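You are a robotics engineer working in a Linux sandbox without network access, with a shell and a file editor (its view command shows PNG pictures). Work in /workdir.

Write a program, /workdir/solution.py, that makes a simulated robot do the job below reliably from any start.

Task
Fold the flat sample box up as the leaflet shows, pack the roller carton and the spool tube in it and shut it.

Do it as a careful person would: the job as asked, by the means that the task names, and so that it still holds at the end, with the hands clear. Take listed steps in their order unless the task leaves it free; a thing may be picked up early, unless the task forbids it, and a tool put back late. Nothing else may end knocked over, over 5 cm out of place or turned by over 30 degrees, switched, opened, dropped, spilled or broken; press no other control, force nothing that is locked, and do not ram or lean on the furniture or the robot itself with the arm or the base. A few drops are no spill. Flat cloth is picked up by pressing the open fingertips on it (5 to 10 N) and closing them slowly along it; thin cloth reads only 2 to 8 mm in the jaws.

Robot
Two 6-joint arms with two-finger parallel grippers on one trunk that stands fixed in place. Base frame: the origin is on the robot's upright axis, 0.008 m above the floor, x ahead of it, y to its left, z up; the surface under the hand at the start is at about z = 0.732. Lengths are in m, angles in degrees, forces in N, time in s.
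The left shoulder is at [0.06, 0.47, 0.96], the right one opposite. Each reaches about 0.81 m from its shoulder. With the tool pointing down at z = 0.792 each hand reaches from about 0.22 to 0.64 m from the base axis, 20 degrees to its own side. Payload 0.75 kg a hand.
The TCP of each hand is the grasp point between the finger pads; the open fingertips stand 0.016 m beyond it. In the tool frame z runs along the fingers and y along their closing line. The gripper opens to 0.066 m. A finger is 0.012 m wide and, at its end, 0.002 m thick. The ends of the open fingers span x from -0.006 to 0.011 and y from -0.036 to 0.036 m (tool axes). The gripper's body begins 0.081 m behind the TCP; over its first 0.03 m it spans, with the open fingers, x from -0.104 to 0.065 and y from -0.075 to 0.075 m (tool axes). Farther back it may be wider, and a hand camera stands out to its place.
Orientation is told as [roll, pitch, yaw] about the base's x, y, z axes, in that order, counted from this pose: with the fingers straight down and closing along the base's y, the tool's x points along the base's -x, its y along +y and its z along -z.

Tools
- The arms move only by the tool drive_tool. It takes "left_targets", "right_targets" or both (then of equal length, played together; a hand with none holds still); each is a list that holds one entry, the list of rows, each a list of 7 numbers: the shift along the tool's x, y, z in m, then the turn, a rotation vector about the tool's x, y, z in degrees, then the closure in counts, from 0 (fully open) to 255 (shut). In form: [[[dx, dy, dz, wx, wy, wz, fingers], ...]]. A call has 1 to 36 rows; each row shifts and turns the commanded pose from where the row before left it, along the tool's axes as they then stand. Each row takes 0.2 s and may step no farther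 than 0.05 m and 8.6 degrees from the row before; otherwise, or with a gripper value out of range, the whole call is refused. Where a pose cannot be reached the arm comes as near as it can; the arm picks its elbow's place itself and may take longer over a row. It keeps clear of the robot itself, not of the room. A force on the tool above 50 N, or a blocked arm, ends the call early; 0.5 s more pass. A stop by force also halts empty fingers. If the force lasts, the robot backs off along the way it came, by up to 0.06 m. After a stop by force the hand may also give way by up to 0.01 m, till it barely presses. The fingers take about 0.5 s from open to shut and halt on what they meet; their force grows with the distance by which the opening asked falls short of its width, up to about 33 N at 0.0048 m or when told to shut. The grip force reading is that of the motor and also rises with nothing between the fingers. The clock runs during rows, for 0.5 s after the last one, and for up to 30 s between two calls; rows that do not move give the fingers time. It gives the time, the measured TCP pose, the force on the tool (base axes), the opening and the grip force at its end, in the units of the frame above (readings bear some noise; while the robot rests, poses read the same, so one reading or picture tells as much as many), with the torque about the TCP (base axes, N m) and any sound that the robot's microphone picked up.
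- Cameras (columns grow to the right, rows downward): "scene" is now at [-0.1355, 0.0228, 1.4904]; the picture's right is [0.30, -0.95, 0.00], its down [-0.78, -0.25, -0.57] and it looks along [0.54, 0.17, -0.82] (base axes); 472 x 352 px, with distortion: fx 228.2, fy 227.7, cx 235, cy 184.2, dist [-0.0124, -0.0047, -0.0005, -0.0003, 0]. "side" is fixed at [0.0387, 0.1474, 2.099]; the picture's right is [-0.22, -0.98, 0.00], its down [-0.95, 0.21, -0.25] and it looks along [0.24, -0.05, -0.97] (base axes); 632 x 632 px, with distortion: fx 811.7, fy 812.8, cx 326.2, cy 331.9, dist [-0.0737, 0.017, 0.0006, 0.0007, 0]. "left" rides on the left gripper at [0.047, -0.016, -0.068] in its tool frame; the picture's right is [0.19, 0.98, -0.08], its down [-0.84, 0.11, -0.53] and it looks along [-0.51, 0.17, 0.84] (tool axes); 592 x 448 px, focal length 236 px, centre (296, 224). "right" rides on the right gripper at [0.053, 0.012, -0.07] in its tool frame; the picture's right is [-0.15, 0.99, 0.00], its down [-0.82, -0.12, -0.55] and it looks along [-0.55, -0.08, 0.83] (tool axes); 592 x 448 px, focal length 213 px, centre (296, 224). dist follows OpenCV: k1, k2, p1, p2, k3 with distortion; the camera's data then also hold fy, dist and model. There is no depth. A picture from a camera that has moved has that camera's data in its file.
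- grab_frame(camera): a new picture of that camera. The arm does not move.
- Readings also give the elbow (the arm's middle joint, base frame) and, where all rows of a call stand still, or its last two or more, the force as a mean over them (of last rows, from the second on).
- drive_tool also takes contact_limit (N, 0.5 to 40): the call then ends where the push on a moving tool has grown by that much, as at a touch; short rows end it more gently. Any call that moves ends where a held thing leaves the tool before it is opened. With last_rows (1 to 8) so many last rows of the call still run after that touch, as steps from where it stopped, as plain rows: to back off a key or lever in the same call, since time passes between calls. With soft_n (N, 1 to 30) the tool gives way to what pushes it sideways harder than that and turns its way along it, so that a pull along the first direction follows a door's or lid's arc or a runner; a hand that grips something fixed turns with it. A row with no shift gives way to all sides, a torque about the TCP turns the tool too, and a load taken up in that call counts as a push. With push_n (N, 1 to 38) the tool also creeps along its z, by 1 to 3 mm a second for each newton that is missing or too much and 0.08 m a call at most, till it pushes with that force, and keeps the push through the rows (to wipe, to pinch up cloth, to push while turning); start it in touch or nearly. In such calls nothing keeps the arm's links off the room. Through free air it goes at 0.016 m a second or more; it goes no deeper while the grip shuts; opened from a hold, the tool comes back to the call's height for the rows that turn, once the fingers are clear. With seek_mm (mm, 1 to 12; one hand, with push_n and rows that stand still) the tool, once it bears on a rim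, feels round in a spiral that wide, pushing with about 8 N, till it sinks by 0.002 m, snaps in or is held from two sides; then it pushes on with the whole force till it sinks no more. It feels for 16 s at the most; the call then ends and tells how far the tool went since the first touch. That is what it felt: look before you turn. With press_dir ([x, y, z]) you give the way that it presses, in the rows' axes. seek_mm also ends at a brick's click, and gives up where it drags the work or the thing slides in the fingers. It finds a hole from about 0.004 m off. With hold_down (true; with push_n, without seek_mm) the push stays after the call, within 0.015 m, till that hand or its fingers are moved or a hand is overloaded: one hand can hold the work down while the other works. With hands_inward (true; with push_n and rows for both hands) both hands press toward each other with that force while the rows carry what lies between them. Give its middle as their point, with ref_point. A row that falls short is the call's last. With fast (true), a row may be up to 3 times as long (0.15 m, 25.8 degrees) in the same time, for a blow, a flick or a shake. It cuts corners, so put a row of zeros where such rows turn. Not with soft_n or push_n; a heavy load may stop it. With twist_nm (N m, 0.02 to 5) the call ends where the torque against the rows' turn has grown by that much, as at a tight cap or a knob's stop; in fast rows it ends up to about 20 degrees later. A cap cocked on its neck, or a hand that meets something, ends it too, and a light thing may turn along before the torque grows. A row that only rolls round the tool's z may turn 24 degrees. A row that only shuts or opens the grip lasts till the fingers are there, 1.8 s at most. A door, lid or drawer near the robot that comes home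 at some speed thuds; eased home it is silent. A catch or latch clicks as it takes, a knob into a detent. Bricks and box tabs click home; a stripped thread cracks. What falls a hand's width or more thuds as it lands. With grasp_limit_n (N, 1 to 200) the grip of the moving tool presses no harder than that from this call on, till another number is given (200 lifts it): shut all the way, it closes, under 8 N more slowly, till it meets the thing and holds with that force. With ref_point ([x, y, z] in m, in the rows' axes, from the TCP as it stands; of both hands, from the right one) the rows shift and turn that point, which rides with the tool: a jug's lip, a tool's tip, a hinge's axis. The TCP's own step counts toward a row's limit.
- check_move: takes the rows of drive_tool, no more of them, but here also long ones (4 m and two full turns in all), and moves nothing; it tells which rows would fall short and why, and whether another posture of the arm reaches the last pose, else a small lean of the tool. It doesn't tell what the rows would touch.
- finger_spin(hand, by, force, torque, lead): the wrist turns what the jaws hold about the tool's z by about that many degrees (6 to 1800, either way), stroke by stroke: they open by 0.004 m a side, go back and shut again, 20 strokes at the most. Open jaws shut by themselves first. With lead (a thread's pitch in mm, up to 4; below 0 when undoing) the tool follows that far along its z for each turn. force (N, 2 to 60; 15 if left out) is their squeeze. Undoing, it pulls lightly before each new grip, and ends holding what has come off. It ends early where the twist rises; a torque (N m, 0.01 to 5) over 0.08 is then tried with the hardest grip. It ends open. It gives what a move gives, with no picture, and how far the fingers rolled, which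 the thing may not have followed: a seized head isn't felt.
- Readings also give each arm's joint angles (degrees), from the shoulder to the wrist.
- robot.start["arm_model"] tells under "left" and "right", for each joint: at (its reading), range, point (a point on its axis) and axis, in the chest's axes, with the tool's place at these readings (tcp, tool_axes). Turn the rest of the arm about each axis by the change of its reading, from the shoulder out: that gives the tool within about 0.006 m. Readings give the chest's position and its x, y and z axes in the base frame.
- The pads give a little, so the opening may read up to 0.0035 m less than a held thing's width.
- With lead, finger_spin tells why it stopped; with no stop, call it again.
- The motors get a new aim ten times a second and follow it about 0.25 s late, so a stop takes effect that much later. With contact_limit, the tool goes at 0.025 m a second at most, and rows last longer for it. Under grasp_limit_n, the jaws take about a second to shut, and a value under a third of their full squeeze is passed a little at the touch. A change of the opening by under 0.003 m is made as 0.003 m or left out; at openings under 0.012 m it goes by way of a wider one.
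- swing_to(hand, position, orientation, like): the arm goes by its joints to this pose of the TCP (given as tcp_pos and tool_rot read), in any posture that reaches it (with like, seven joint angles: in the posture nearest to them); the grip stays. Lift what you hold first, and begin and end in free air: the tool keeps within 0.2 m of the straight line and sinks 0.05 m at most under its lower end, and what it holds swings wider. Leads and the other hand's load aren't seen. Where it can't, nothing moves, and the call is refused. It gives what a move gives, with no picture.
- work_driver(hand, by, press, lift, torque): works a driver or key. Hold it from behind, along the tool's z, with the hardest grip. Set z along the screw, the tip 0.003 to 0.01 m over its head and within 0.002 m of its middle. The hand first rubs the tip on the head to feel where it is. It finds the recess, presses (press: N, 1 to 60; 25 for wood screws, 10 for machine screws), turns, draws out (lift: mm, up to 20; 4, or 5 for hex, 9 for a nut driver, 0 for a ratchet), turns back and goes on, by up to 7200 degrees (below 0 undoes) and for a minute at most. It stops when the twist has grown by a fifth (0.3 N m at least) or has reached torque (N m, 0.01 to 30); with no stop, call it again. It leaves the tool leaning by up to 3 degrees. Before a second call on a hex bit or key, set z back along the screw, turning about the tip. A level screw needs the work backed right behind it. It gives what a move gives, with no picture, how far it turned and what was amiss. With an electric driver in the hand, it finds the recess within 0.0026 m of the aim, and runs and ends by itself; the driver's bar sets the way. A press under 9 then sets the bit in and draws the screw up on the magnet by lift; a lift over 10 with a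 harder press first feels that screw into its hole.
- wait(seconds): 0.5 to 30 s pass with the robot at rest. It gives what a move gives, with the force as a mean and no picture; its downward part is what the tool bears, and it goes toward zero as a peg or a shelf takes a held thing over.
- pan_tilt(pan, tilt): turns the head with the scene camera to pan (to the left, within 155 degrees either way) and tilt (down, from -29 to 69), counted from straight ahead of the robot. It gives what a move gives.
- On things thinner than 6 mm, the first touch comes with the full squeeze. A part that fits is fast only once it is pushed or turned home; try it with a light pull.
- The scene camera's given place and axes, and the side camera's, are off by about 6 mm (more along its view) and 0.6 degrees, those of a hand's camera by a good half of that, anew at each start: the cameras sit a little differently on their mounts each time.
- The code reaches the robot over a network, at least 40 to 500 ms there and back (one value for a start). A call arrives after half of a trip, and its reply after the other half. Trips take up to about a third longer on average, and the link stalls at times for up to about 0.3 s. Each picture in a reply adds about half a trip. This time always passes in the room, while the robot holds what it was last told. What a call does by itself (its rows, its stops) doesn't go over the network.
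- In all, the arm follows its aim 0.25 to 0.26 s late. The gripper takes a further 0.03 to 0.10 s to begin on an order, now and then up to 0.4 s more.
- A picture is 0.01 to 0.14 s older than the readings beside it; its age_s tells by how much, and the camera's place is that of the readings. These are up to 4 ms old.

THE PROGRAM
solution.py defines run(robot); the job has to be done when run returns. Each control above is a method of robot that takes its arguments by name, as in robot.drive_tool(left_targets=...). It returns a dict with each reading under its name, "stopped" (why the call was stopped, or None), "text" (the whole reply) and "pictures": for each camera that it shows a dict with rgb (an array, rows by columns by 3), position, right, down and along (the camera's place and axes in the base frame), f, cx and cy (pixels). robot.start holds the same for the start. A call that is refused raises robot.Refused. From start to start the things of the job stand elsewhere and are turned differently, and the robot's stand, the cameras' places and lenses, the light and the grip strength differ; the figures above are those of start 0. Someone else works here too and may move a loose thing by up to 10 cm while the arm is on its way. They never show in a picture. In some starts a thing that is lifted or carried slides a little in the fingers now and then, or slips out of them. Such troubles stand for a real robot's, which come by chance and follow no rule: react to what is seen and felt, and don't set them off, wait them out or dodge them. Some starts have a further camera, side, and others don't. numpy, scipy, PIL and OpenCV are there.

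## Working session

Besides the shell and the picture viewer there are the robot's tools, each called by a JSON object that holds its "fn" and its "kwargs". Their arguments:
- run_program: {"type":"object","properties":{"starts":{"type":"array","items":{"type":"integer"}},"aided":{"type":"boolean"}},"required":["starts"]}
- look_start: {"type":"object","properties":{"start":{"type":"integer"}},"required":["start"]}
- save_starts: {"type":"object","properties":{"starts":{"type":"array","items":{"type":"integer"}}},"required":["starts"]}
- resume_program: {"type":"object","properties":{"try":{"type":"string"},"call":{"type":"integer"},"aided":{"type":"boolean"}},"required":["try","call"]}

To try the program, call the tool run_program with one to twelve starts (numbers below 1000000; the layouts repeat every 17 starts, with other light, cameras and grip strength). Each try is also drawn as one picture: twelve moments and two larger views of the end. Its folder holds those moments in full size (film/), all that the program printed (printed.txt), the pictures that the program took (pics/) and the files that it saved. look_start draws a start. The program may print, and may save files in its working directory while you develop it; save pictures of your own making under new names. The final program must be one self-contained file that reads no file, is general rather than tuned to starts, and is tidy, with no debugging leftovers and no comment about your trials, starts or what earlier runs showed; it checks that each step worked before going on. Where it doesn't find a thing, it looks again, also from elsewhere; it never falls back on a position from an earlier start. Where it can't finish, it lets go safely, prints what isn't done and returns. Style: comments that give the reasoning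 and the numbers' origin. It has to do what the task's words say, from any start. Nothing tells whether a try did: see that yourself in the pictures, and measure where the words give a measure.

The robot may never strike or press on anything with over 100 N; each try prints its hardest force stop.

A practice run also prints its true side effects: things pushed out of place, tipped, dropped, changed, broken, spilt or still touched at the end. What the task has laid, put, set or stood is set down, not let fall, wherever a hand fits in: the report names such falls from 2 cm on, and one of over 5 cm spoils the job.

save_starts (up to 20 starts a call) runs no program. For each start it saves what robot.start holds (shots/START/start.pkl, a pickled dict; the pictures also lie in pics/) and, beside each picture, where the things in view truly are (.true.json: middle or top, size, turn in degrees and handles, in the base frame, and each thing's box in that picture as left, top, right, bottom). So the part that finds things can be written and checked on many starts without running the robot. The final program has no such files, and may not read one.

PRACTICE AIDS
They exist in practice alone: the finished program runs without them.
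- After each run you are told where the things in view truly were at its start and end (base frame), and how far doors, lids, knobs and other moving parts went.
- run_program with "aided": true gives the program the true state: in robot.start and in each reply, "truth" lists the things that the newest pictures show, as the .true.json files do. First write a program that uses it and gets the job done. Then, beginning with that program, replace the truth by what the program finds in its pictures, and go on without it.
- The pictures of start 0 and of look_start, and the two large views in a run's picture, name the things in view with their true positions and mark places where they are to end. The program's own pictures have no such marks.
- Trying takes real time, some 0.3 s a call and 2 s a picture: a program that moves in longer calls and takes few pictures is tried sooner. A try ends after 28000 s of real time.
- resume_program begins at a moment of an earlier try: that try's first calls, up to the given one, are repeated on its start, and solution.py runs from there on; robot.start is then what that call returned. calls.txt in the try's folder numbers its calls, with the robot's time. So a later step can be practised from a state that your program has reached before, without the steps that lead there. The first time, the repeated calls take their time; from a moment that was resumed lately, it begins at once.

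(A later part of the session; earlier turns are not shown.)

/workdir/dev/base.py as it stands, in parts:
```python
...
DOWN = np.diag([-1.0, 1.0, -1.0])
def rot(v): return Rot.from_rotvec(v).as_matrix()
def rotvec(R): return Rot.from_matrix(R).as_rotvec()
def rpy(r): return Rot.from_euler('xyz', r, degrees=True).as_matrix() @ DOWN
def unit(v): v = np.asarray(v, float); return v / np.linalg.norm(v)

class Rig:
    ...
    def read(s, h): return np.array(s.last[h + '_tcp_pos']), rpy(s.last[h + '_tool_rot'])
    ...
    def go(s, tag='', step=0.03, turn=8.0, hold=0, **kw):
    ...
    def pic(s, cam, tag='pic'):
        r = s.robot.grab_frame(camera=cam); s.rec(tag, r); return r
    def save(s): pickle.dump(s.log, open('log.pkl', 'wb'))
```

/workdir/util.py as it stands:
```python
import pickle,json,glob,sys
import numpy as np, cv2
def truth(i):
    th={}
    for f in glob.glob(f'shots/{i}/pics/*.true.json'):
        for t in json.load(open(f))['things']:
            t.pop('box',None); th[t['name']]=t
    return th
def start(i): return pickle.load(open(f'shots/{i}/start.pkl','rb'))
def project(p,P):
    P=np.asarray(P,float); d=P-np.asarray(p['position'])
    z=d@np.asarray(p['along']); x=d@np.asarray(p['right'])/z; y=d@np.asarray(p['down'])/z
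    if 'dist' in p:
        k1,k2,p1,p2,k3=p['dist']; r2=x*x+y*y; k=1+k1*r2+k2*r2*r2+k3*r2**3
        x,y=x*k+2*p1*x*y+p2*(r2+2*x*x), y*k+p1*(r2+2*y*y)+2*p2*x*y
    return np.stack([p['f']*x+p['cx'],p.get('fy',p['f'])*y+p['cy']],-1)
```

```bash
cd /workdir; ls runs/002_start16 runs/002_start16/pics runs/002_start16/film | tr '\n' ' '; cut -c1-420 runs/002_start16/printed.txt | head -90; head -5 runs/002_start16/calls.txt | cut -c1-300
```

```text
runs/002_start16: calls.txt film film.png log.pkl pics printed.txt solution.py  runs/002_start16/film: 00_0s.png 01_6s.png 02_11s.png 03_18s.png 04_25s.png 05_31s.png 06_37s.png 07_43s.png 08_50s.png 09_59s.png 10_62s.png 11_63s.png  runs/002_start16/pics: 000_left.json 000_left.png 000_right.json 000_right.png 000_scene.json 000_scene.png 000_side.json 000_side.png 002_right.json 002_right.png 006_right.json 006_right.png 008_right.json 008_right.png 011_right.json 011_right.png 013_right.json 013_right.png 016_right.json 016_right.png 018_right.json 018_right.png 021_right.json 021_right.png 025_left.json 025_left.png 027_left.json 027_left.png 030_left.json 030_left.png 032_left.json 032_left.png 035_left.json 035_left.png 037_left.json 037_left.png 040_left.json 040_left.png 042_left.json 042_left.png 045_left.json 045_left.png 047_left.json 047_left.png 048_side.json 048_side.png 049_scene.json 049_scene.png a left t 1.5 err [ 1.6 -0.6 -3. ] [0.4 0.9 0.3] F [3.6, -1.5, -0.2] None []
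a right t 1.5 err [ 2.2 -0.6  6.8] [ 0.5 -0.1 -0.3] F [-0.2, 0.4, 1.8] None []
t: 1.5
left_tcp_pos: [0.3616, 0.2994, 0.977]
left_tool_rot: [0.4, 0.9, 0.3]
left_force: [3.6, -1.5, -0.2]
left_torque: [0.04, 0.09, 0.01]
left_gripper_width: 0.0661
left_grasp_force: 0.0
left_joint angles: [29.4, 0.4, 0.0, 105.6, 0.2, 75.0, 29.6]
left_elbow: [0.114, 0.4401, 1.2601]
right_tcp_pos: [0.3622, -0.0506, 0.9568]
right_tool_rot: [0.5, -0.1, -0.3]
right_force: [-0.2, 0.4, 1.8]
right_torque: [-0.11, 0.03, 0.0]
right_gripper_width: 0.0661
right_grasp_force: 0.0
right_joint angles: [54.1, 33.6, 0.0, 60.2, 0.3, 85.7, 54.3]
right_elbow: [0.186, -0.295, 1.177]
left joints allow a turn about the tool's z of: [200.0, -140.0]
right joints allow a turn about the tool's z of: [120.0, -230.0]
chest position: [0.0001, 0.0001, 0.96]
chest axes: [[1.0, 0.0, 0.0], [0.0, 1.0, 0.0], [0.0, 0.0, 1.0]]
head pan, tilt: [-5.1, 54.4]
['stopped', 'text', 't', 'left_tcp_pos', 'left_tool_rot', 'left_force', 'left_torque', 'left_gripper_width', 'left_grasp_force', 'left_joint angles', 'left_elbow', 'right_tcp_pos', 'right_tool_rot', 'right_force', 'right_torque', 'right_gripper_width', 'right_grasp_force', 'right_joint angles', 'right_elbow', "left joints allow a turn about the tool's z of", "right joints allow a turn about the tool's z of", 'chest p
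taken
['stopped', 'text', 'taken', 'truth', 'pictures']
t: 3.8
left_tcp_pos: [0.3613, 0.2996, 0.9772]
left_tool_rot: [0.4, 0.9, 0.3]
left_force: [3.9, -2.4, -0.3]
left_mean force: [2.96, -1.55, 0.11]
left_torque: [0.02, 0.08, 0.0]
left_gripper_width: 0.0661
left_grasp_force: 0.0
left_joint angles: [29.4, 0.3, 0.0, 105.7, 0.2, 75.0, 29.7]
left_elbow: [0.113, 0.4401, 1.2598]
right_tcp_pos: [0.3623, -0.0503, 0.9564]
right_tool_rot: [0.6, -0.1, -0.1]
right_force: [0.3, 0.9, 1.3]
right_mean force: [0.03, 0.12, 1.54]
right_torque: [-0.1, 0.04, 0.01]
right_gripper_width: 0.0661
right_grasp_force: 0.1
right_joint angles: [54.1, 33.7, 0.0, 60.2, 0.3, 85.6, 54.2]
right_elbow: [0.186, -0.295, 1.177]
chest position: [0.0001, 0.0001, 0.96]
chest axes: [[1.0, 0.0, 0.0], [0.0, 1.0, 0.0], [0.0, 0.0, 1.0]]
head pan, tilt: [-5.1, 54.4]
r0 right t 5.6 err [ 0.5 -0.1  9. ] [ 0.5 -0.6  0.2] F [0.0, -0.2, 0.2] None []
r1 right t 8.7 err [-4.1  0.7 -8.7] [-0.8  1.2 -0.1] F [3.7, 4.9, -1.1] None []
r2 right t 11.3 err [-1.1  3.1  5.4] [ 0.6 -0.  -0.1] F [0.4, 0.2, 1.4] None []
r3 right t 13.8 err [-3.9  0.9 -9.2] [-0.4  1.3  0.2] F [4.3, 3.2, -2.8] None []
r4 right t 17.9 err [-3.3 -0.9 -8.1] [-0.2  0.9  0.3] F [2.7, 3.0, -2.9] None []
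r5 right t 21.2 err [-0.7 -0.7  3.2] [ 0.2  0.2 -0.2] F [-2.7, -2.8, 0.6] None []
r6 right t 24.6 err [ 0.8 -0.2  3.6] [ 0.3 -0.  -0.4] F [-3.2, -4.0, -0.1] None []
away right t 27.7 err [-1.7  3.  -2.7] [ 0.2  1.1 -0.3] F [2.8, 3.3, 0.2] None []
l0 left t 30.9 err [1. 2. 0.] [ 0.2 -0.6 -0.1] F [-2.8, 3.5, -0.4] None []
l1 left t 34.0 err [ -0.7   2.2 -10.7] [1.3 0.8 0.1] F [3.5, -5.0, -1.8] None []
l2 left t 36.7 err [ 1.8 -0.1  4.3] [-0.2 -0.7  0.2] F [0.2, -0.8, 0.8] None []
l3 left t 39.2 err [ -1.8   1.9 -12.4] [ 1.1  0.8 -0.3] F [2.4, -2.9, -2.7] None []
l4 left t 43.3 err [2.8 1.4 2. ] [ 0.3 -0.1  0.1] F [1.1, -0.4, 1.0] None []
l5 left t 46.5 err [2.  2.1 1.2] [ 0.4 -0.3 -0.1] F [-1.4, 2.8, 1.0] None []
l6 left t 50.0 err [-0.4  1.2  0.8] [ 0.7 -0.5  0. ] F [-3.1, 4.3, -0.7] None []
see left t 54.5 err [ 2.8 -0.9  1.4] [ 0.2 -0.6 -0. ] F [-0.1, -0.2, 1.3] None []
see right t 54.5 err [ 0.7 -2.   2.7] [ 0.2  0.2 -0. ] F [-3.1, -2.7, 0.5] None []
see right t 58.6 err [ 1.8 -0.7  2.6] [ 0.2  0.2 -0.5] F [1.3, 0.8, 1.0] None []
see right t 61.2 err [ 1.9 -0.5  2.6] [ 0.2  0.1 -0.2] F [0.6, 1.2, 1.5] None []
{'stopped': None, 'text': 'right hand would fall short: row 2 (row 2: the arm would meet the other arm; short by 0.513 m and 0.0 degrees; no clear posture reaches the last pose from here)', 'right hand would fall short': 'row 2 (row 2: the arm would meet the other arm; short by 0.513 m and 0.0 degrees; no clear posture reaches the last pose from here)', 'truth': [{'name': 'flat sample box', 'centre': [0.367, -0.003, 
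1 1.5 s drive_tool
2 1.8 s grab_frame
3 3.8 s wait
4 5.6 s drive_tool
5 5.9 s grab_frame
```

View /workdir/runs/002_start16/film.png

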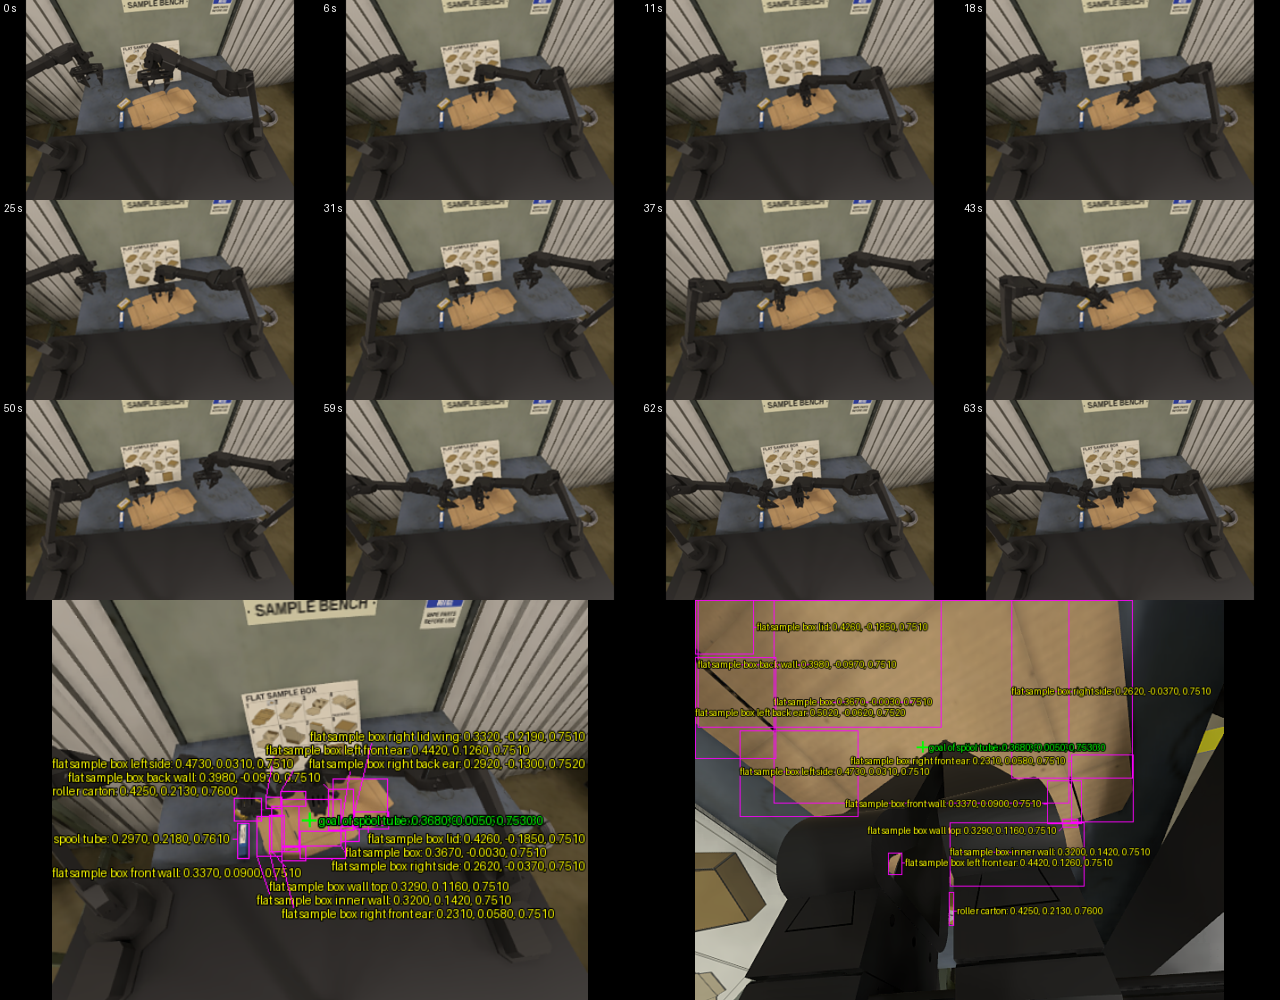

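```bash
cd /workdir; cat >> util.py <<'E'
def sheet(ims,path,cols=3,w=592):
    out=[]
    for im in ims:
        h=int(w*448/592); s=min(w/im.shape[1],h/im.shape[0]); r=cv2.resize(im,None,fx=s,fy=s,interpolation=cv2.INTER_AREA if s<1 else cv2.INTER_CUBIC)
        c=np.zeros((h,w,3),np.uint8); c[:min(h,r.shape[0]),:min(w,r.shape[1])]=r[:h,:w]; out.append(c)
    while len(out)%cols: out.append(np.zeros_like(out[0]))
    cv2.imwrite(path,np.vstack([np.hstack(out[i:i+cols]) for i in range(0,len(out),cols)]))
def gam(im,g=0.6): return (255*(im/255.)**g).astype(np.uint8)
E
python3 -c "
from util import *
d='runs/002_start16/pics/'
sheet([gam(cv2.imread(d+n+'.png')) for n in ['006_right','008_right','013_right','016_right','027_left','032_left','042_left','045_left','047_left']],'v/a.png')
"
```

```text
(no output)
```

View /workdir/v/a.png

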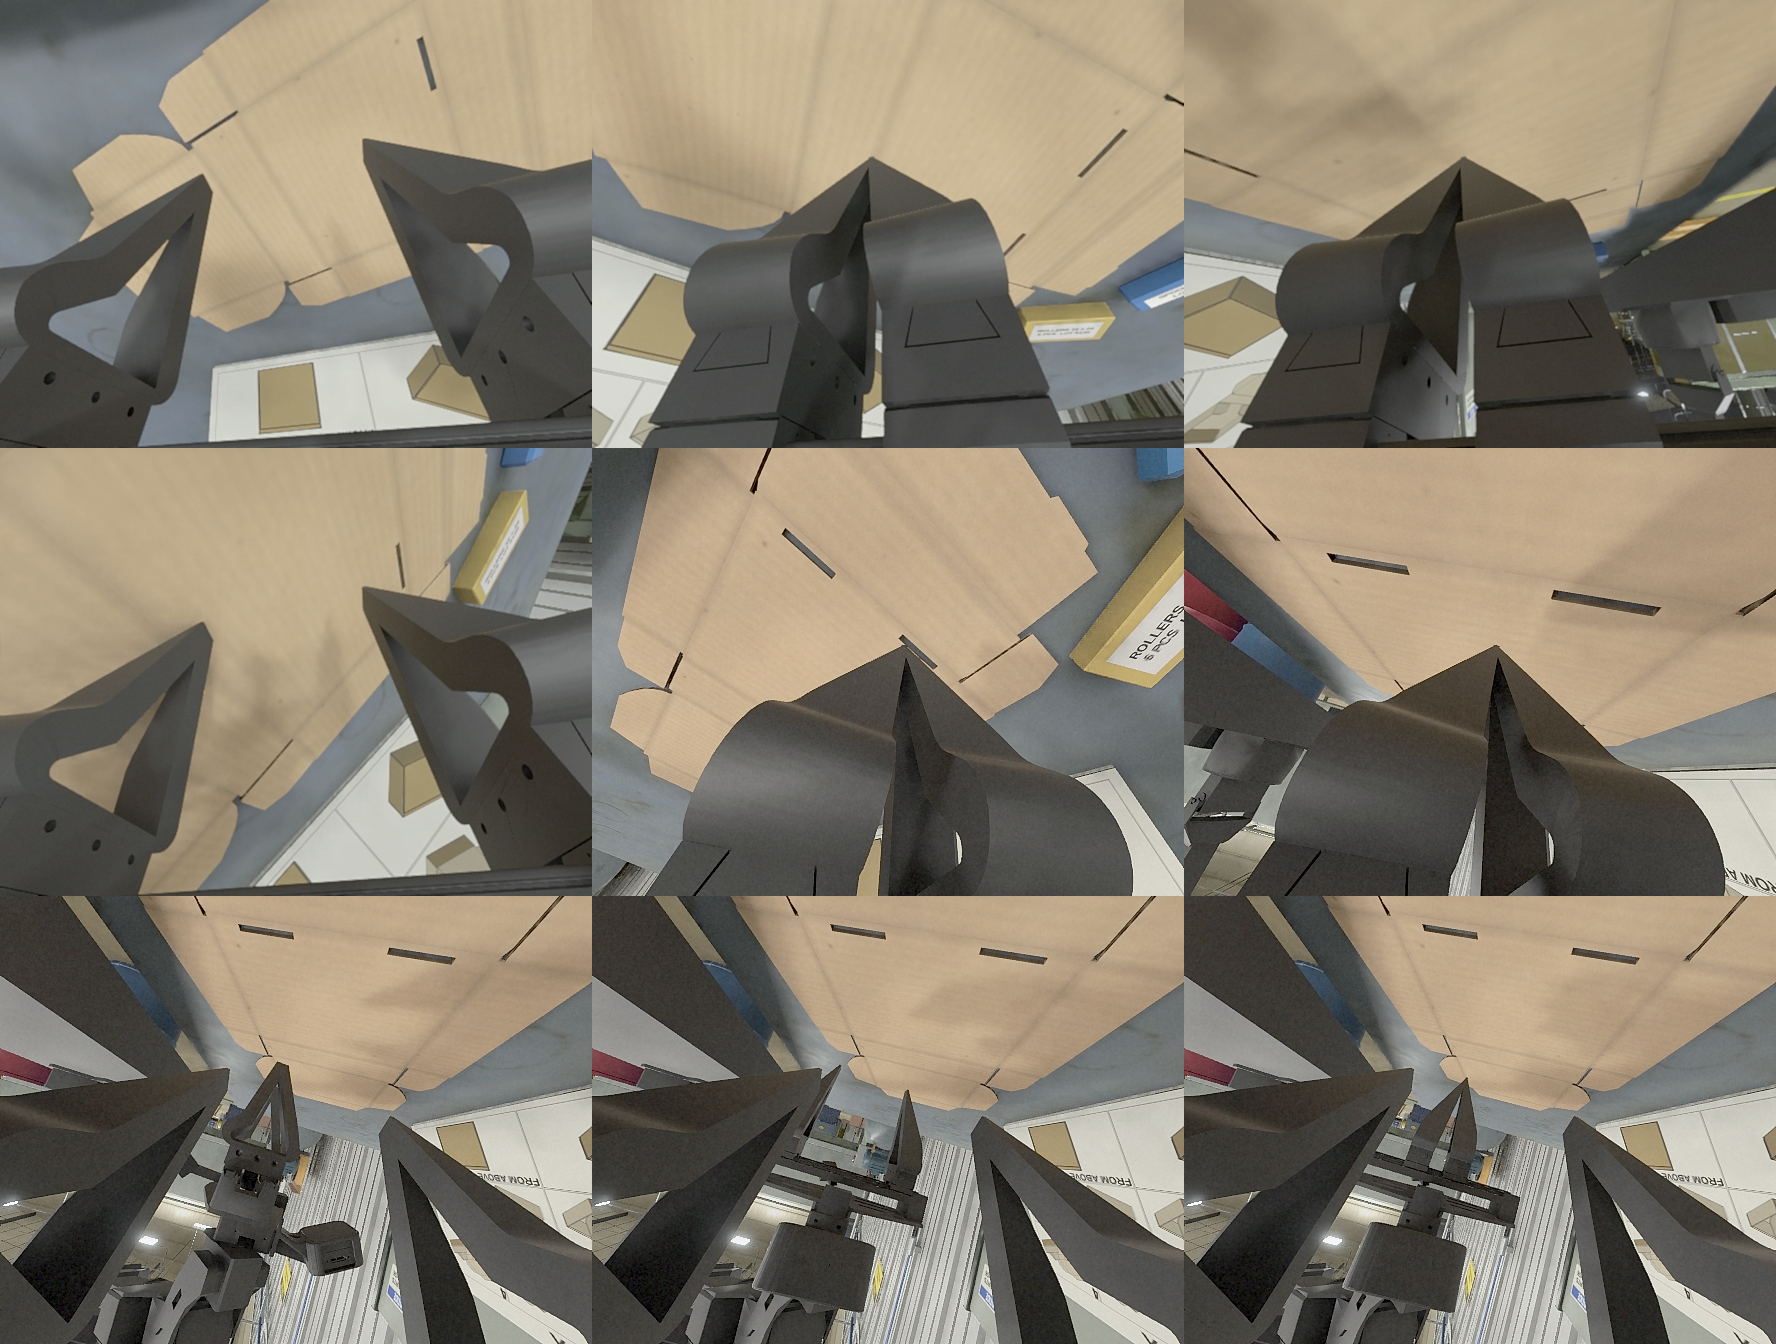

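```bash
cd /workdir; cat > t2.py <<'E'
from util import *
exec(open('dev/base.py').read())
L=pickle.load(open('runs/002_start16/log.pkl','rb'))
out=[];last=None
for tag,cmd,r in L:
    if tag!='pic': last=r; lt=tag; continue
    if lt=='see' and 'left' in r['pictures']:
        p=r['pictures']['left']; t=np.array(last['right_tcp_pos']); R=rpy(last['right_tool_rot'])
        ax=0 if len(out)==0 else 1
        A,Z=np.meshgrid(np.arange(-0.14,0.10,0.0004),np.arange(-0.24,0.04,0.0004))
        P=t+A[...,None]*R[:,ax]+Z[...,None]*R[:,2]
        uv=project(p,P).astype(np.float32)
        im=gam(cv2.remap(p['rgb'][...,::-1],uv[...,0],uv[...,1],cv2.INTER_CUBIC),0.5)
        for k in range(0,700,50): cv2.line(im,(0,k),(600,k),(0,255,0) if k==600 else (0,120,0),1)
        for k in range(0,600,50): cv2.line(im,(k,0),(k,700),(0,255,0) if k==350 else (0,120,0),1)
        out.append(im)
cv2.imwrite('v/a.png',np.hstack(out))
E
python3 t2.py
```

```text
(no output)
```

View /workdir/v/a.png

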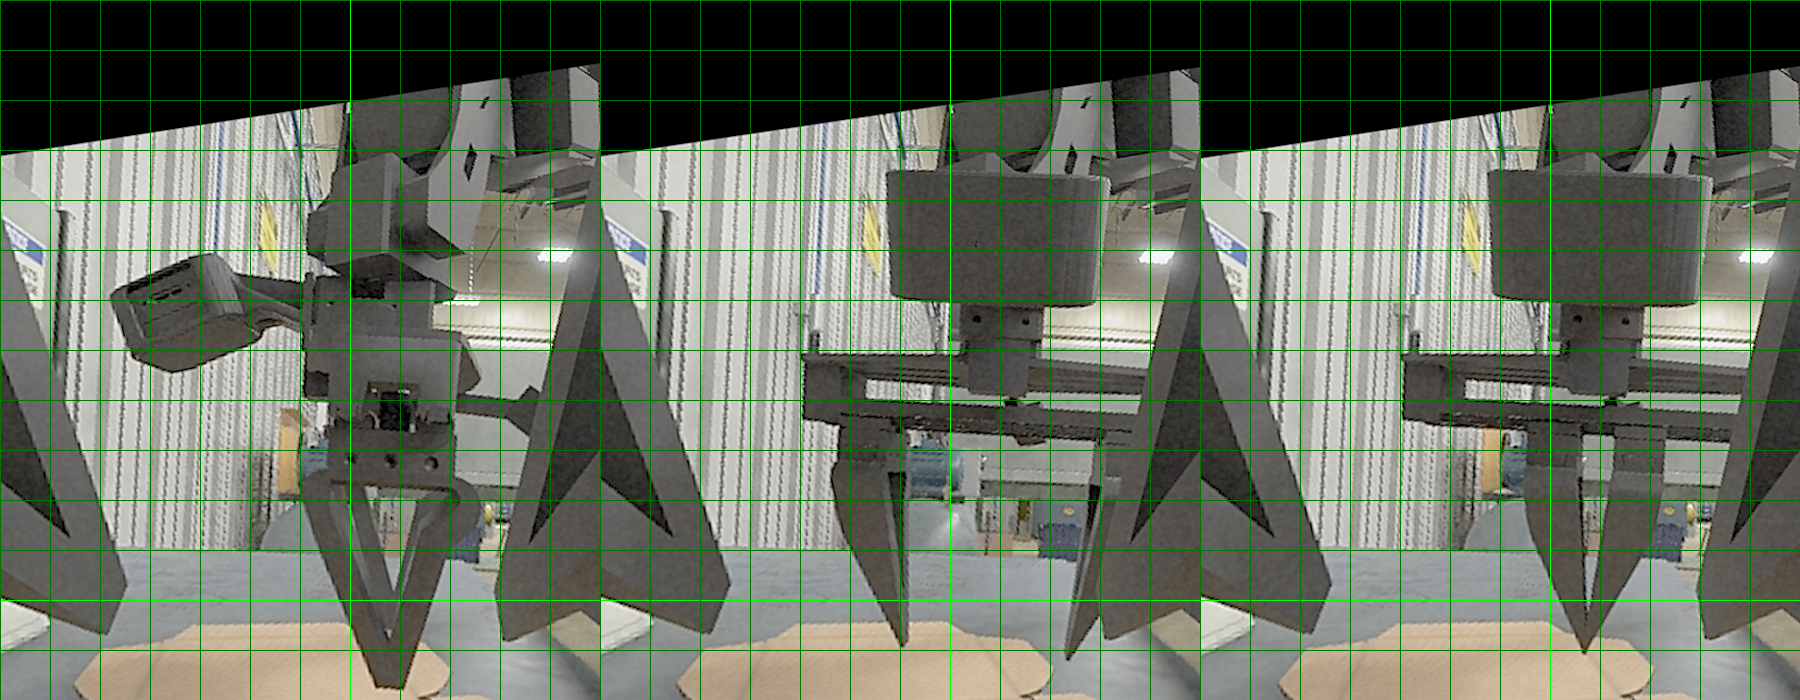

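```bash
cd /workdir; cat > fit0.py <<'E'
from util import *
exec(open('dev/base.py').read())
from scipy.optimize import least_squares
from scipy.ndimage import map_coordinates
half=[(0,175),(30,175),(32,178.5),(63,178.5),(65,175),(81,175),(84,129),(84.5,122.5),None,(89.5,123),(89.5,131),(123,131),(133.3,111),(133.3,71),(134.8,70.7),(134.8,-70.7),(133.3,-71),(133.3,-107),(123,-126),(89.5,-126),None,(82,-128),(90,-130.5),(98,-137),(106,-146),(114,-158),(122,-172),(122,-238),(82.5,-252),(82.5,-259.7),(77.5,-260),(65,-300),(0,-300)]
segs=[]
for a,b in zip(half,half[1:]):
    if a and b: segs+= [(a,b),((-b[0],b[1]),(-a[0],a[1]))]
for sx in (1,-1):
    x0,x1=sorted((sx*29.5,sx*66)); q=[(x0,65.5),(x1,65.5),(x1,70),(x0,70)]
    segs+=list(zip(q,q[1:]+q[:1]))
P=[];N=[];ID=[]
for k,(a,b) in enumerate(segs):
    a=np.array(a,float);b=np.array(b,float);l=np.linalg.norm(b-a);n=int(l/3)
    for i in range(n): P.append([*(a+(b-a)*(i+.5)/n),0]); t=(b-a)/l; N.append([-t[1],t[0],0]); ID.append(k)
P=np.array(P)/1000;N=np.array(N);ID=np.array(ID)
def cardness(rgb):
    f=cv2.GaussianBlur(rgb.astype(np.float32),(0,0),0.7)
    return f[...,0]-f[...,2], f.max(-1)
def fitcam(p,c,Rb,ranges=(40,25,15,8,4,3,3)):
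    cd,v=cardness(p['rgb'])
    lvl=np.percentile(cd,90)
    Rc=np.stack([p['right'],p['down'],p['along']],1); U,_,Vt=np.linalg.svd(Rc); Rc=U@Vt; pc=np.array(p['position'])
    W=c+P@Rb.T; Nw=N@Rb.T; Tw=np.cross(Nw,[0,0,1.])
    x=np.zeros(6)
    def pr(x,Q):
        d=(Q-pc-x[:3])@(rot(x[3:])@Rc); return d[:,:2]/d[:,2:]*p['f']+[p['cx']-.5,p['cy']-.5],d[:,2]
    for r in ranges:
        z=np.where(((pc+x[:3]-W)*Nw).sum(1)>0,-.0015,.0015); Q=W+z[:,None]*[0,0,1]
        uv,d=pr(x,Q); t=pr(x,Q+1e-4*Tw)[0]-uv; t/=np.linalg.norm(t,axis=1)[:,None]; n=np.stack([-t[:,1],t[:,0]],1)
        n*=np.sign(((pr(x,Q+1e-4*Nw)[0]-uv)*n).sum(1))[:,None]
        s=np.arange(-r-1,r+1.01,0.5); S=uv[:,None]+s[None,:,None]*n[:,None]
        pro=map_coordinates(cd,[S[...,1],S[...,0]],order=1,mode='nearest')
        g=(pro[:,:-4]-pro[:,4:]); sc=g*np.exp(-.5*(s[2:-2]/r)**2); j=sc.argmax(1); ii=np.arange(len(j))
        jj=np.clip(j,1,g.shape[1]-2); a,b,cc=g[ii,jj-1],g[ii,jj],g[ii,jj+1]
        off=s[2:-2][jj]+0.5*np.clip(.5*(a-cc)/np.minimum(a-2*b+cc,-1e-6),-1,1)
        m=uv+off[:,None]*n
        o=m+4*n; out=map_coordinates(cd,[o[:,1],o[:,0]],order=1,mode='nearest'); ov=map_coordinates(v,[o[:,1],o[:,0]],order=1,mode='nearest')
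        ok=(d>.02)&(uv>3).all(1)&(uv<[589,445]).all(1)&(g[ii,j]>.2*lvl)&((out<-0.1*ov)|(ID>=len(segs)-8))
        f=lambda x: np.r_[((pr(x,Q[ok])[0]-m[ok])*n[ok]).sum(1),x[:3]/.01,x[3:]/.05]
        x=least_squares(f,x,loss='cauchy',f_scale=max(r/5,.5),x_scale=.01).x
    res=f(x)[:-6]
    return x,pc+x[:3],rot(x[3:])@Rc,res,ok,pr(x,Q)[0],d
if __name__=='__main__':
    L=pickle.load(open(sys.argv[1]+'/log.pkl','rb')); ims=[]; rect=[]
    for tag,cmd,r in L:
        if tag!='pic': last=r; lt=tag; continue
        for h,p in r['pictures'].items():
            if h not in cmd: continue
            c=np.array([.3677,-.003,.7513]); Rb=rot([0,0,np.radians(17.9)])
            x,pc,Rc,res,ok,uv,d=fitcam(p,c,Rb)
            t=np.array(last[h+'_tcp_pos']); tt=pc+rot(x[3:])@(t-p['position'])
            print(lt,h,'tcp err',np.round((tt-t)*1000,1),'rot',np.round(np.degrees(x[3:]),1),ok.sum(),round(np.median(abs(res)),2),last[h+'_joint angles'])
            im=p['rgb'][...,::-1].copy()
            for q in uv[ok]: cv2.circle(im,tuple(np.round(q).astype(int)),1,(0,255,0),-1)
            ims.append(im)
            if lt in('l0','l6','r0','a'):
                Y,X=np.meshgrid(np.arange(0.19,-0.31,-0.00025),np.arange(0.15,-0.15,-0.00025))
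                Q=c+np.stack([X,Y,0*X+.0015],-1)@Rb.T
                uv=project(dict(position=pc,right=Rc[:,0],down=Rc[:,1],along=Rc[:,2],f=p['f'],cx=p['cx']-.5,cy=p['cy']-.5),Q).astype(np.float32)
                cv2.imwrite(f'v/rect_{lt}.png',cv2.remap(p['rgb'][...,::-1],uv[...,0],uv[...,1],cv2.INTER_CUBIC))
    sheet(ims[:16],'v/a.png',4,400)
E
python3 fit0.py runs/002_start16
```

```text
a right tcp err [-1.1 -1.8  4.5] rot [-2.3 -0.7  1.2] 228 0.12 [54.1, 33.6, 0.0, 60.2, 0.3, 85.7, 54.3]
r0 right tcp err [-0.1 -3.2  4.5] rot [-2.1 -0.6  1.7] 226 0.21 [52.6, 39.1, 0.0, 64.8, 11.8, 84.6, 50.3]
r1 right tcp err [ 1.1 -6.8  4.2] rot [-2.2 -1.   2.1] 126 0.19 [50.9, 38.0, 0.0, 75.3, 0.4, 68.1, 0.7]
r2 right tcp err [ 0.7 -5.4  5.2] rot [-2.6 -1.7  1.7] 150 0.16 [50.8, 40.7, 0.0, 77.8, 0.4, 61.0, -39.4]
r3 right tcp err [-8.8  1.  -1. ] rot [-2.1 -2.   2.8] 75 0.12 [45.2, 37.3, 0.0, 94.1, 39.9, 34.4, -75.4]
r4 right tcp err [-10.1  -3.7   0.5] rot [-1.7 -0.9  2.6] 113 0.21 [42.4, 36.8, 0.0, 100.1, 65.6, 32.0, -11.9]
r5 right tcp err [-4.7  1.6  4.7] rot [-1.6 -1.1  2.4] 85 0.07 [55.9, 30.4, 0.0, 89.1, -12.3, 43.0, 123.8]
r6 right tcp err [ 0.1 -3.1  4.5] rot [-2.1 -0.6  1.8] 222 0.25 [52.4, 39.9, 0.0, 64.7, 12.1, 84.6, 50.5]
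l0 left tcp err [-3.3  0.6 -0.2] rot [-0.7  1.4  3.7] 208 0.19 [52.5, 39.8, 0.0, 65.4, 11.4, 84.0, 50.4]
l1 left tcp err [-2.2  2.8 -1.9] rot [-1.3  1.   4.3] 94 0.25 [52.4, 36.0, 0.0, 79.5, -0.1, 66.1, 2.5]
l2 left tcp err [-0.2  3.4 -1.8] rot [-1.3  1.2  4.6] 68 0.26 [52.4, 38.6, 0.0, 82.2, -0.5, 58.7, -37.1]
l3 left tcp err [ 23.7 -11.3  15.7] rot [40.8 11.   6.4] 44 0.1 [46.9, 35.6, 0.0, 97.9, 40.5, 31.6, -75.5]
l4 left tcp err [ 2.9  0.9 -7.4] rot [ 0.2 -1.2  5. ] 68 0.09 [45.8, 35.6, 0.0, 99.8, 64.4, 29.5, -8.0]
l5 left tcp err [ 0.9  2.6 -2.9] rot [-1.9  2.4  4.4] 111 0.17 [59.2, 31.8, 0.0, 87.1, -14.3, 44.4, 127.7]
l6 left tcp err [-3.5  0.4 -0.1] rot [-0.7  1.4  3.7] 203 0.16 [52.8, 40.1, 0.0, 64.9, 11.2, 84.6, 50.9]
see left tcp err [6.8 3.3 0.8] rot [-1.2  2.4  4.8] 82 0.19 [39.3, 18.5, 0.0, 116.5, 71.2, 34.8, -108.8]
see left tcp err [7.1 3.4 1. ] rot [-1.1  2.5  4.7] 61 0.32 [39.3, 18.5, 0.0, 116.5, 71.2, 34.8, -108.8]
see left tcp err [7.1 3.3 0.7] rot [-1.2  2.4  4.8] 63 0.3 [39.3, 18.5, 0.0, 116.5, 71.2, 34.8, -108.8]
```

View /workdir/v/a.png

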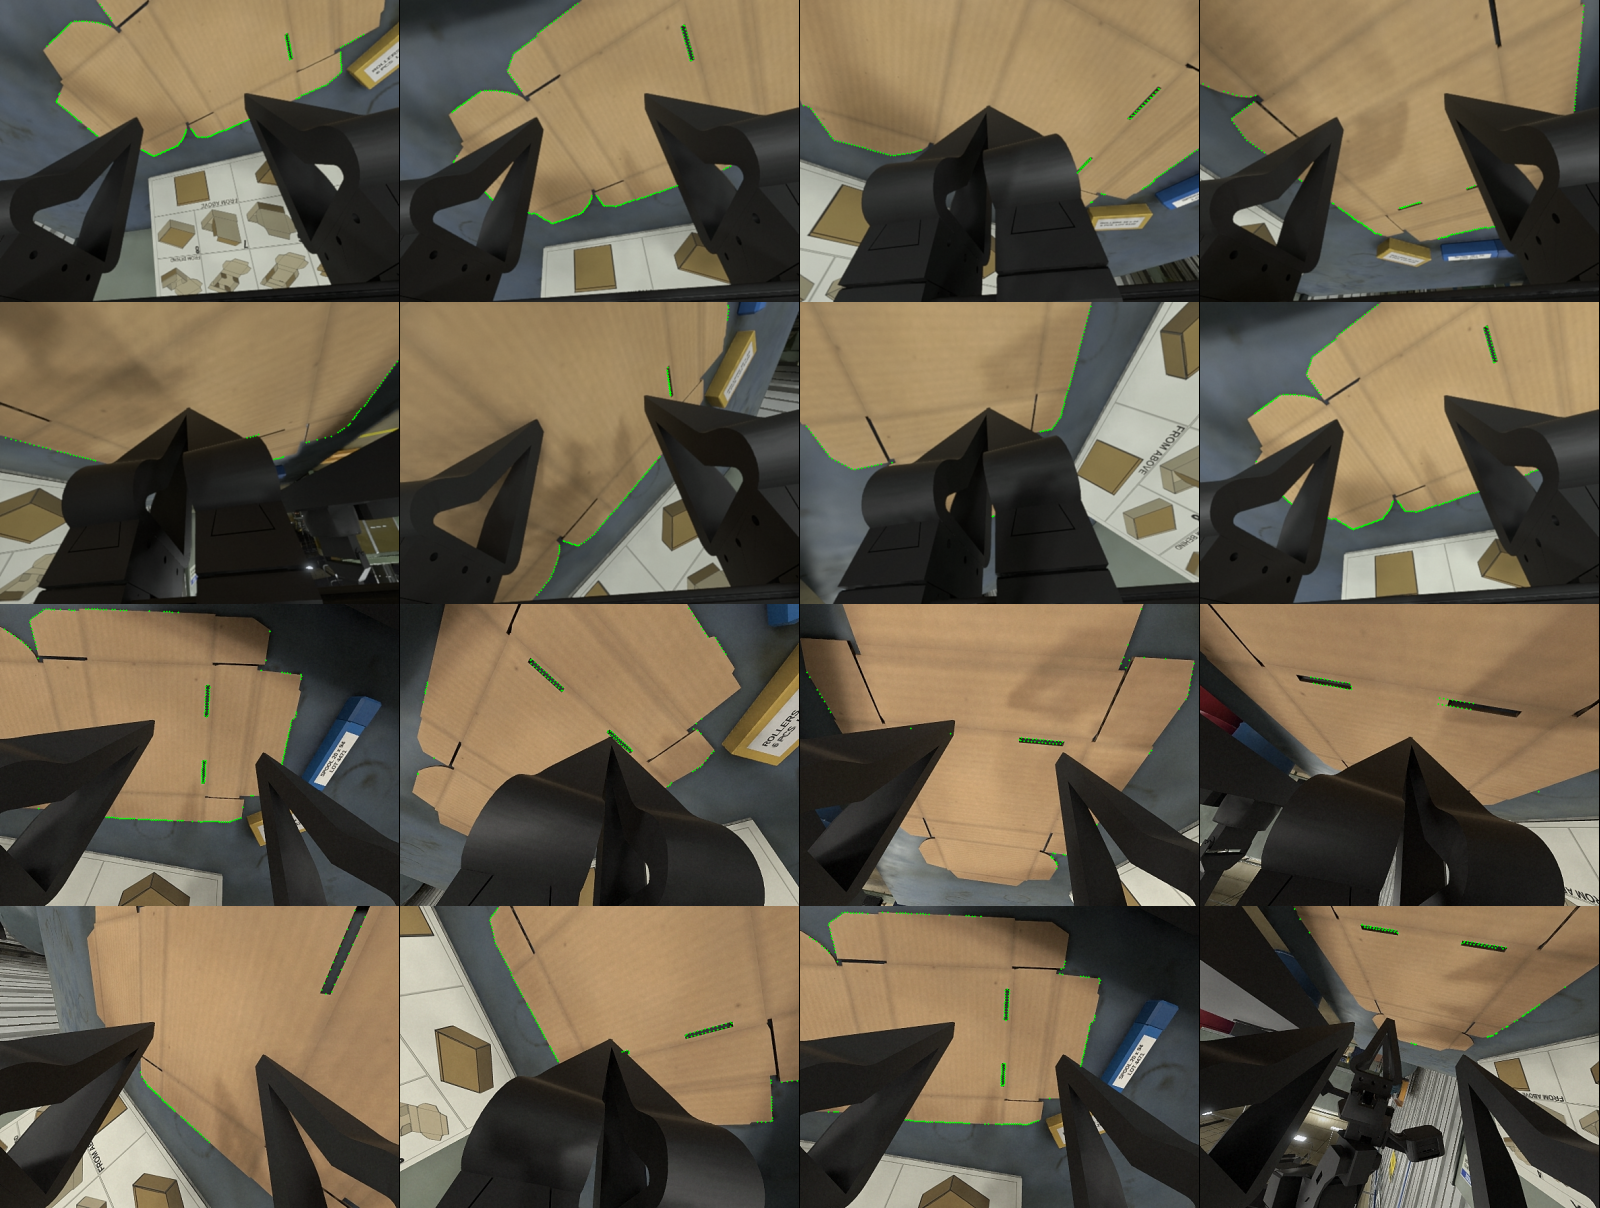

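```bash
cd /workdir; cat >> dev/base.py <<'E'

UPPER, FORE, HAND = 0.3059, 0.3, 0.1997
SHOULDER = {'left': np.array([0.06, 0.47, 0.96]), 'right': np.array([0.06, -0.47, 0.96])}
def ry(a): return rot([0, a, 0])
def rz(a): return rot([0, 0, a])
def ik(h, p, R):
    w = np.asarray(p) - HAND * R[:, 2] - SHOULDER[h]; d = np.linalg.norm(w)
    if d > UPPER + FORE - 1e-4: return None
    a = math.atan2(w[1], w[0]); e = math.atan2(math.hypot(w[0], w[1]), w[2])
    t1 = e - math.acos((UPPER ** 2 + d * d - FORE ** 2) / (2 * UPPER * d)); t2 = e + math.acos((FORE ** 2 + d * d - UPPER ** 2) / (2 * FORE * d))
    M = (rz(a) @ ry(t2)).T @ R
    return np.array([a, t1, t2, math.atan2(M[1, 2], M[0, 2]), math.acos(np.clip(M[2, 2], -1, 1)), math.atan2(M[2, 1], -M[2, 0])])
E
cat > dev/e2.py <<'E'
def run(robot):
    import os, io, contextlib
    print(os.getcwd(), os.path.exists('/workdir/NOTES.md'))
    g = Rig(robot); rng = np.random.default_rng(1)
    b = [t for t in robot.start['truth'] if t['name'] == 'flat sample box'][0]; c = np.array(b['centre'])
    def good(h, p, R):
        q = ik(h, p, R)
        if q is None: return False
        q = np.degrees(q); w = p - HAND * R[:, 2]
        return q[1] < 76 and 18 < q[4] < 118 and abs(q[3]) < 120 and abs(q[5]) < 165 and 0.27 < w[0] < 0.47 and w[2] > 0.92
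    try:
      with contextlib.redirect_stdout(open('out.txt', 'w')):
        g.go('a', left=([0.36, 0.35, 1.0], rpy([0, 0, 0]), 0), right=([0.36, -0.05, 0.95], rpy([0, 15, 0]), 0))
        for h, sg in (('right', -1), ('left', 1)):
            g.go('top', **{h: ([0.33, 0.05 * sg, 0.95], rpy([0, 15, 0]), 0)}, hold=2); g.pic(h)
            n = 0
            while n < 32:
                p = np.array([rng.uniform(0.27, 0.47), sg * rng.uniform(-0.1, 0.22), rng.uniform(0.83, 0.92)])
                az = rng.uniform(0, 6.28); R = rot(np.array([math.cos(az), math.sin(az), 0]) * rng.uniform(0, 1.0)) @ rpy([0, 0, rng.uniform(-180, 180)])
                p0, R0 = g.cmd[h]; w = rotvec(R0.T @ R)
                if not all(good(h, p0 + (p - p0) * t, R0 @ rot(w * t)) for t in np.linspace(0.05, 1, 30)): continue
                cam = p + R @ [0.05, 0, -0.07]
                if unit(c + [0, -0.04, 0] - cam) @ (R @ unit([-0.2, 0, 1])) < 0.8: continue
                g.go('p%d' % n, **{h: (p, R, 0)}, hold=3); g.pic(h); n += 1
            for t in (0.5,):
                q = ik(h, *g.cmd[h]); p = np.array([0.36, sg * 0.1, 0.95]); a = math.degrees(ik(h, p, DOWN)[0])
                g.go('mid', **{h: (p, rpy([0, 0, a - math.degrees(q[5]) * 0.5]), 0)})
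            g.go('away', **{h: ([0.36, 0.35 * sg, 1.0], rpy([0, 0, 0]), 0)})
    finally:
        g.save()
E
cat dev/base.py dev/e2.py > solution.py
```

```text
(no output)
```

{"fn": "run_program", "kwargs": {"starts": [16,14], "aided": true}}

```text
start 16: the program ran to its end; ended at 275 s after 137 calls; force stops 0; side effects: none; picture: runs/003_start16/film.png
truly, at the start (base frame, m): flat sample box middle [0.368, -0.003, 0.751], turned -162.0 degrees; roller carton middle [0.425, 0.213, 0.76], turned 137.0 degrees; flat sample box inside top [0.368, -0.005, 0.753], turned -162.0 degrees; spool tube middle [0.297, 0.218, 0.761], turned -178.0 degrees; flat sample box right side middle [0.262, -0.038, 0.751], turned to 0.0 degrees (shut 90.0, open 0.0); flat sample box right front ear middle [0.232, 0.058, 0.751], turned to -0.0 degrees (shut 90.0, open 0.0); flat sample box right back ear middle [0.292, -0.13, 0.751], turned to 0.0 degrees (shut 90.0, open 0.0); flat sample box front wall middle [0.337, 0.09, 0.751], turned to -0.0 degrees (shut 90.0, open 0.0); flat sample box back wall middle [0.398, -0.097, 0.751], turned to -0.0 degrees (shut 90.0, open 0.0); flat sample box inner wall middle [0.321, 0.142, 0.751], turned to 0.0 degrees (shut 90.0, open 0.0); flat sample box wall top middle [0.329, 0.116, 0.751], turned to -0.0 degrees (shut 90.0, open 0.0); flat sample box left front ear middle [0.442, 0.126, 0.751], turned to -0.0 degrees (shut 90.0, open 0.0); flat sample box left side middle [0.473, 0.031, 0.751], turned to 0.0 degrees (shut 90.0, open 0.0); flat sample box right lid wing middle [0.332, -0.219, 0.751], turned to 0.0 degrees (shut 90.0, open 0.0); flat sample box lid middle [0.426, -0.185, 0.751], turned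 to 0.0 degrees (shut 90.0, open 0.0); flat sample box left back ear middle [0.503, -0.062, 0.751], turned to 0.0 degrees (shut 90.0, open 0.0)
truly, at the end (base frame, m): flat sample box middle [0.368, -0.003, 0.751], turned -162.0 degrees; roller carton middle [0.425, 0.213, 0.76], turned 137.0 degrees; flat sample box inside top [0.368, -0.005, 0.753], turned -162.0 degrees; spool tube middle [0.297, 0.218, 0.761], turned -178.0 degrees; flat sample box lid flap middle [0.454, -0.27, 0.751], turned to 0.0 degrees (shut 90.0, open 0.0); flat sample box right lid wing middle [0.332, -0.219, 0.751], turned to 0.0 degrees (shut 90.0, open 0.0); flat sample box lid middle [0.426, -0.185, 0.751], turned to 0.0 degrees (shut 90.0, open 0.0); flat sample box inner wall middle [0.321, 0.142, 0.751], turned to 0.0 degrees (shut 90.0, open 0.0); flat sample box right back ear middle [0.292, -0.13, 0.751], turned to 0.0 degrees (shut 90.0, open 0.0); flat sample box wall top middle [0.329, 0.116, 0.751], turned to -0.0 degrees (shut 90.0, open 0.0); flat sample box left front ear middle [0.442, 0.126, 0.751], turned to -0.0 degrees (shut 90.0, open 0.0); flat sample box left lid wing middle [0.523, -0.158, 0.751], turned to 0.0 degrees (shut 90.0, open 0.0); flat sample box back wall middle [0.398, -0.097, 0.751], turned to -0.0 degrees (shut 90.0, open 0.0); flat sample box front wall middle [0.337, 0.09, 0.751], turned to -0.0 degrees (shut 90.0, open 0.0); flat sample box right front ear middle [0.232, 0.058, 0.751], turned to -0.0 degrees (shut 90.0, open 0.0); flat sample box left back ear middle [0.503, -0.062, 0.751], turned to 0.0 degrees (shut 90.0, open 0.0)
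truly, parts that move: flat sample box right side turns from 90 (shut) to 0 (open) degrees: 0 at the start, 0 to 0 on the way, 0 at the end; flat sample box right front ear turns from 90 (shut) to 0 (open) degrees: -0 at the start, -0 to -0 on the way, -0 at the end; flat sample box right back ear turns from 90 (shut) to 0 (open) degrees: 0 at the start, 0 to 0 on the way, 0 at the end; flat sample box front wall turns from 90 (shut) to 0 (open) degrees: -0 at the start, -0 to -0 on the way, -0 at the end; flat sample box back wall turns from 90 (shut) to 0 (open) degrees: -0 at the start, -0 to -0 on the way, -0 at the end; flat sample box inner wall turns from 90 (shut) to 0 (open) degrees: 0 at the start, 0 to 0 on the way, 0 at the end; flat sample box wall top turns from 90 (shut) to 0 (open) degrees: -0 at the start, -0 to -0 on the way, -0 at the end; flat sample box left front ear turns from 90 (shut) to 0 (open) degrees: -0 at the start, -0 to -0 on the way, -0 at the end
/workdir/runs/003_start16 True

start 14: the program ran to its end; ended at 285 s after 137 calls; force stops 0; side effects: none; picture: runs/003_start14/film.png
truly, at the start (base frame, m): flat sample box middle [0.321, 0.046, 0.736], turned -170.0 degrees; roller carton middle [0.463, 0.329, 0.744], turned 140.0 degrees; flat sample box inside top [0.322, 0.044, 0.737], turned -170.0 degrees; spool tube middle [0.254, 0.284, 0.745], turned -157.0 degrees; flat sample box right side middle [0.212, 0.026, 0.736], turned to 0.0 degrees (shut 90.0, open 0.0); flat sample box back wall middle [0.339, -0.051, 0.736], turned to -0.0 degrees (shut 90.0, open 0.0); flat sample box right back ear middle [0.23, -0.07, 0.736], turned to 0.0 degrees (shut 90.0, open 0.0); flat sample box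 front wall middle [0.303, 0.143, 0.736], turned to -0.0 degrees (shut 90.0, open 0.0); flat sample box right front ear middle [0.194, 0.124, 0.736], turned to -0.0 degrees (shut 90.0, open 0.0); flat sample box left side middle [0.43, 0.066, 0.736], turned to 0.0 degrees (shut 90.0, open 0.0); flat sample box wall top middle [0.298, 0.169, 0.736], turned to -0.0 degrees (shut 90.0, open 0.0); flat sample box lid middle [0.356, -0.142, 0.736], turned to 0.0 degrees (shut 90.0, open 0.0); flat sample box left back ear middle [0.448, -0.03, 0.736], turned to 0.0 degrees (shut 90.0, open 0.0); flat sample box right lid wing middle [0.258, -0.163, 0.736], turned to 0.0 degrees (shut 90.0, open 0.0); flat sample box inner wall middle [0.294, 0.196, 0.736], turned to 0.0 degrees (shut 90.0, open 0.0); flat sample box left front ear middle [0.412, 0.164, 0.736], turned to -0.0 degrees (shut 90.0, open 0.0)
truly, at the end (base frame, m): flat sample box middle [0.321, 0.046, 0.736], turned -170.0 degrees; roller carton middle [0.463, 0.329, 0.744], turned 140.0 degrees; flat sample box inside top [0.322, 0.044, 0.737], turned -170.0 degrees; spool tube middle [0.254, 0.284, 0.745], turned -157.0 degrees; flat sample box lid flap middle [0.372, -0.229, 0.736], turned to 0.0 degrees (shut 90.0, open 0.0); flat sample box inner wall middle [0.294, 0.196, 0.736], turned to 0.0 degrees (shut 90.0, open 0.0); flat sample box left front ear middle [0.412, 0.164, 0.736], turned to -0.0 degrees (shut 90.0, open 0.0); flat sample box wall top middle [0.298, 0.169, 0.736], turned to -0.0 degrees (shut 90.0, open 0.0); flat sample box lid middle [0.356, -0.142, 0.736], turned to 0.0 degrees (shut 90.0, open 0.0); flat sample box right lid wing middle [0.258, -0.163, 0.736], turned to 0.0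 degrees (shut 90.0, open 0.0); flat sample box front wall middle [0.303, 0.143, 0.736], turned to -0.0 degrees (shut 90.0, open 0.0); flat sample box left lid wing middle [0.455, -0.127, 0.736], turned to 0.0 degrees (shut 90.0, open 0.0); flat sample box right front ear middle [0.194, 0.124, 0.736], turned to -0.0 degrees (shut 90.0, open 0.0); flat sample box left side middle [0.43, 0.066, 0.736], turned to 0.0 degrees (shut 90.0, open 0.0); flat sample box back wall middle [0.339, -0.051, 0.736], turned to -0.0 degrees (shut 90.0, open 0.0); flat sample box right back ear middle [0.23, -0.07, 0.736], turned to 0.0 degrees (shut 90.0, open 0.0)
truly, parts that move: flat sample box right side turns from 90 (shut) to 0 (open) degrees: 0 at the start, 0 to 0 on the way, 0 at the end; flat sample box back wall turns from 90 (shut) to 0 (open) degrees: -0 at the start, -0 to -0 on the way, -0 at the end; flat sample box right back ear turns from 90 (shut) to 0 (open) degrees: 0 at the start, 0 to 0 on the way, 0 at the end; flat sample box front wall turns from 90 (shut) to 0 (open) degrees: -0 at the start, -0 to -0 on the way, -0 at the end; flat sample box right front ear turns from 90 (shut) to 0 (open) degrees: -0 at the start, -0 to -0 on the way, -0 at the end; flat sample box left side turns from 90 (shut) to 0 (open) degrees: 0 at the start, 0 to 0 on the way, 0 at the end; flat sample box wall top turns from 90 (shut) to 0 (open) degrees: -0 at the start, -0 to -0 on the way, -0 at the end; flat sample box lid turns from 90 (shut) to 0 (open) degrees: 0 at the start, 0 to 0 on the way, 0 at the end
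/workdir/runs/003_start14 True
```

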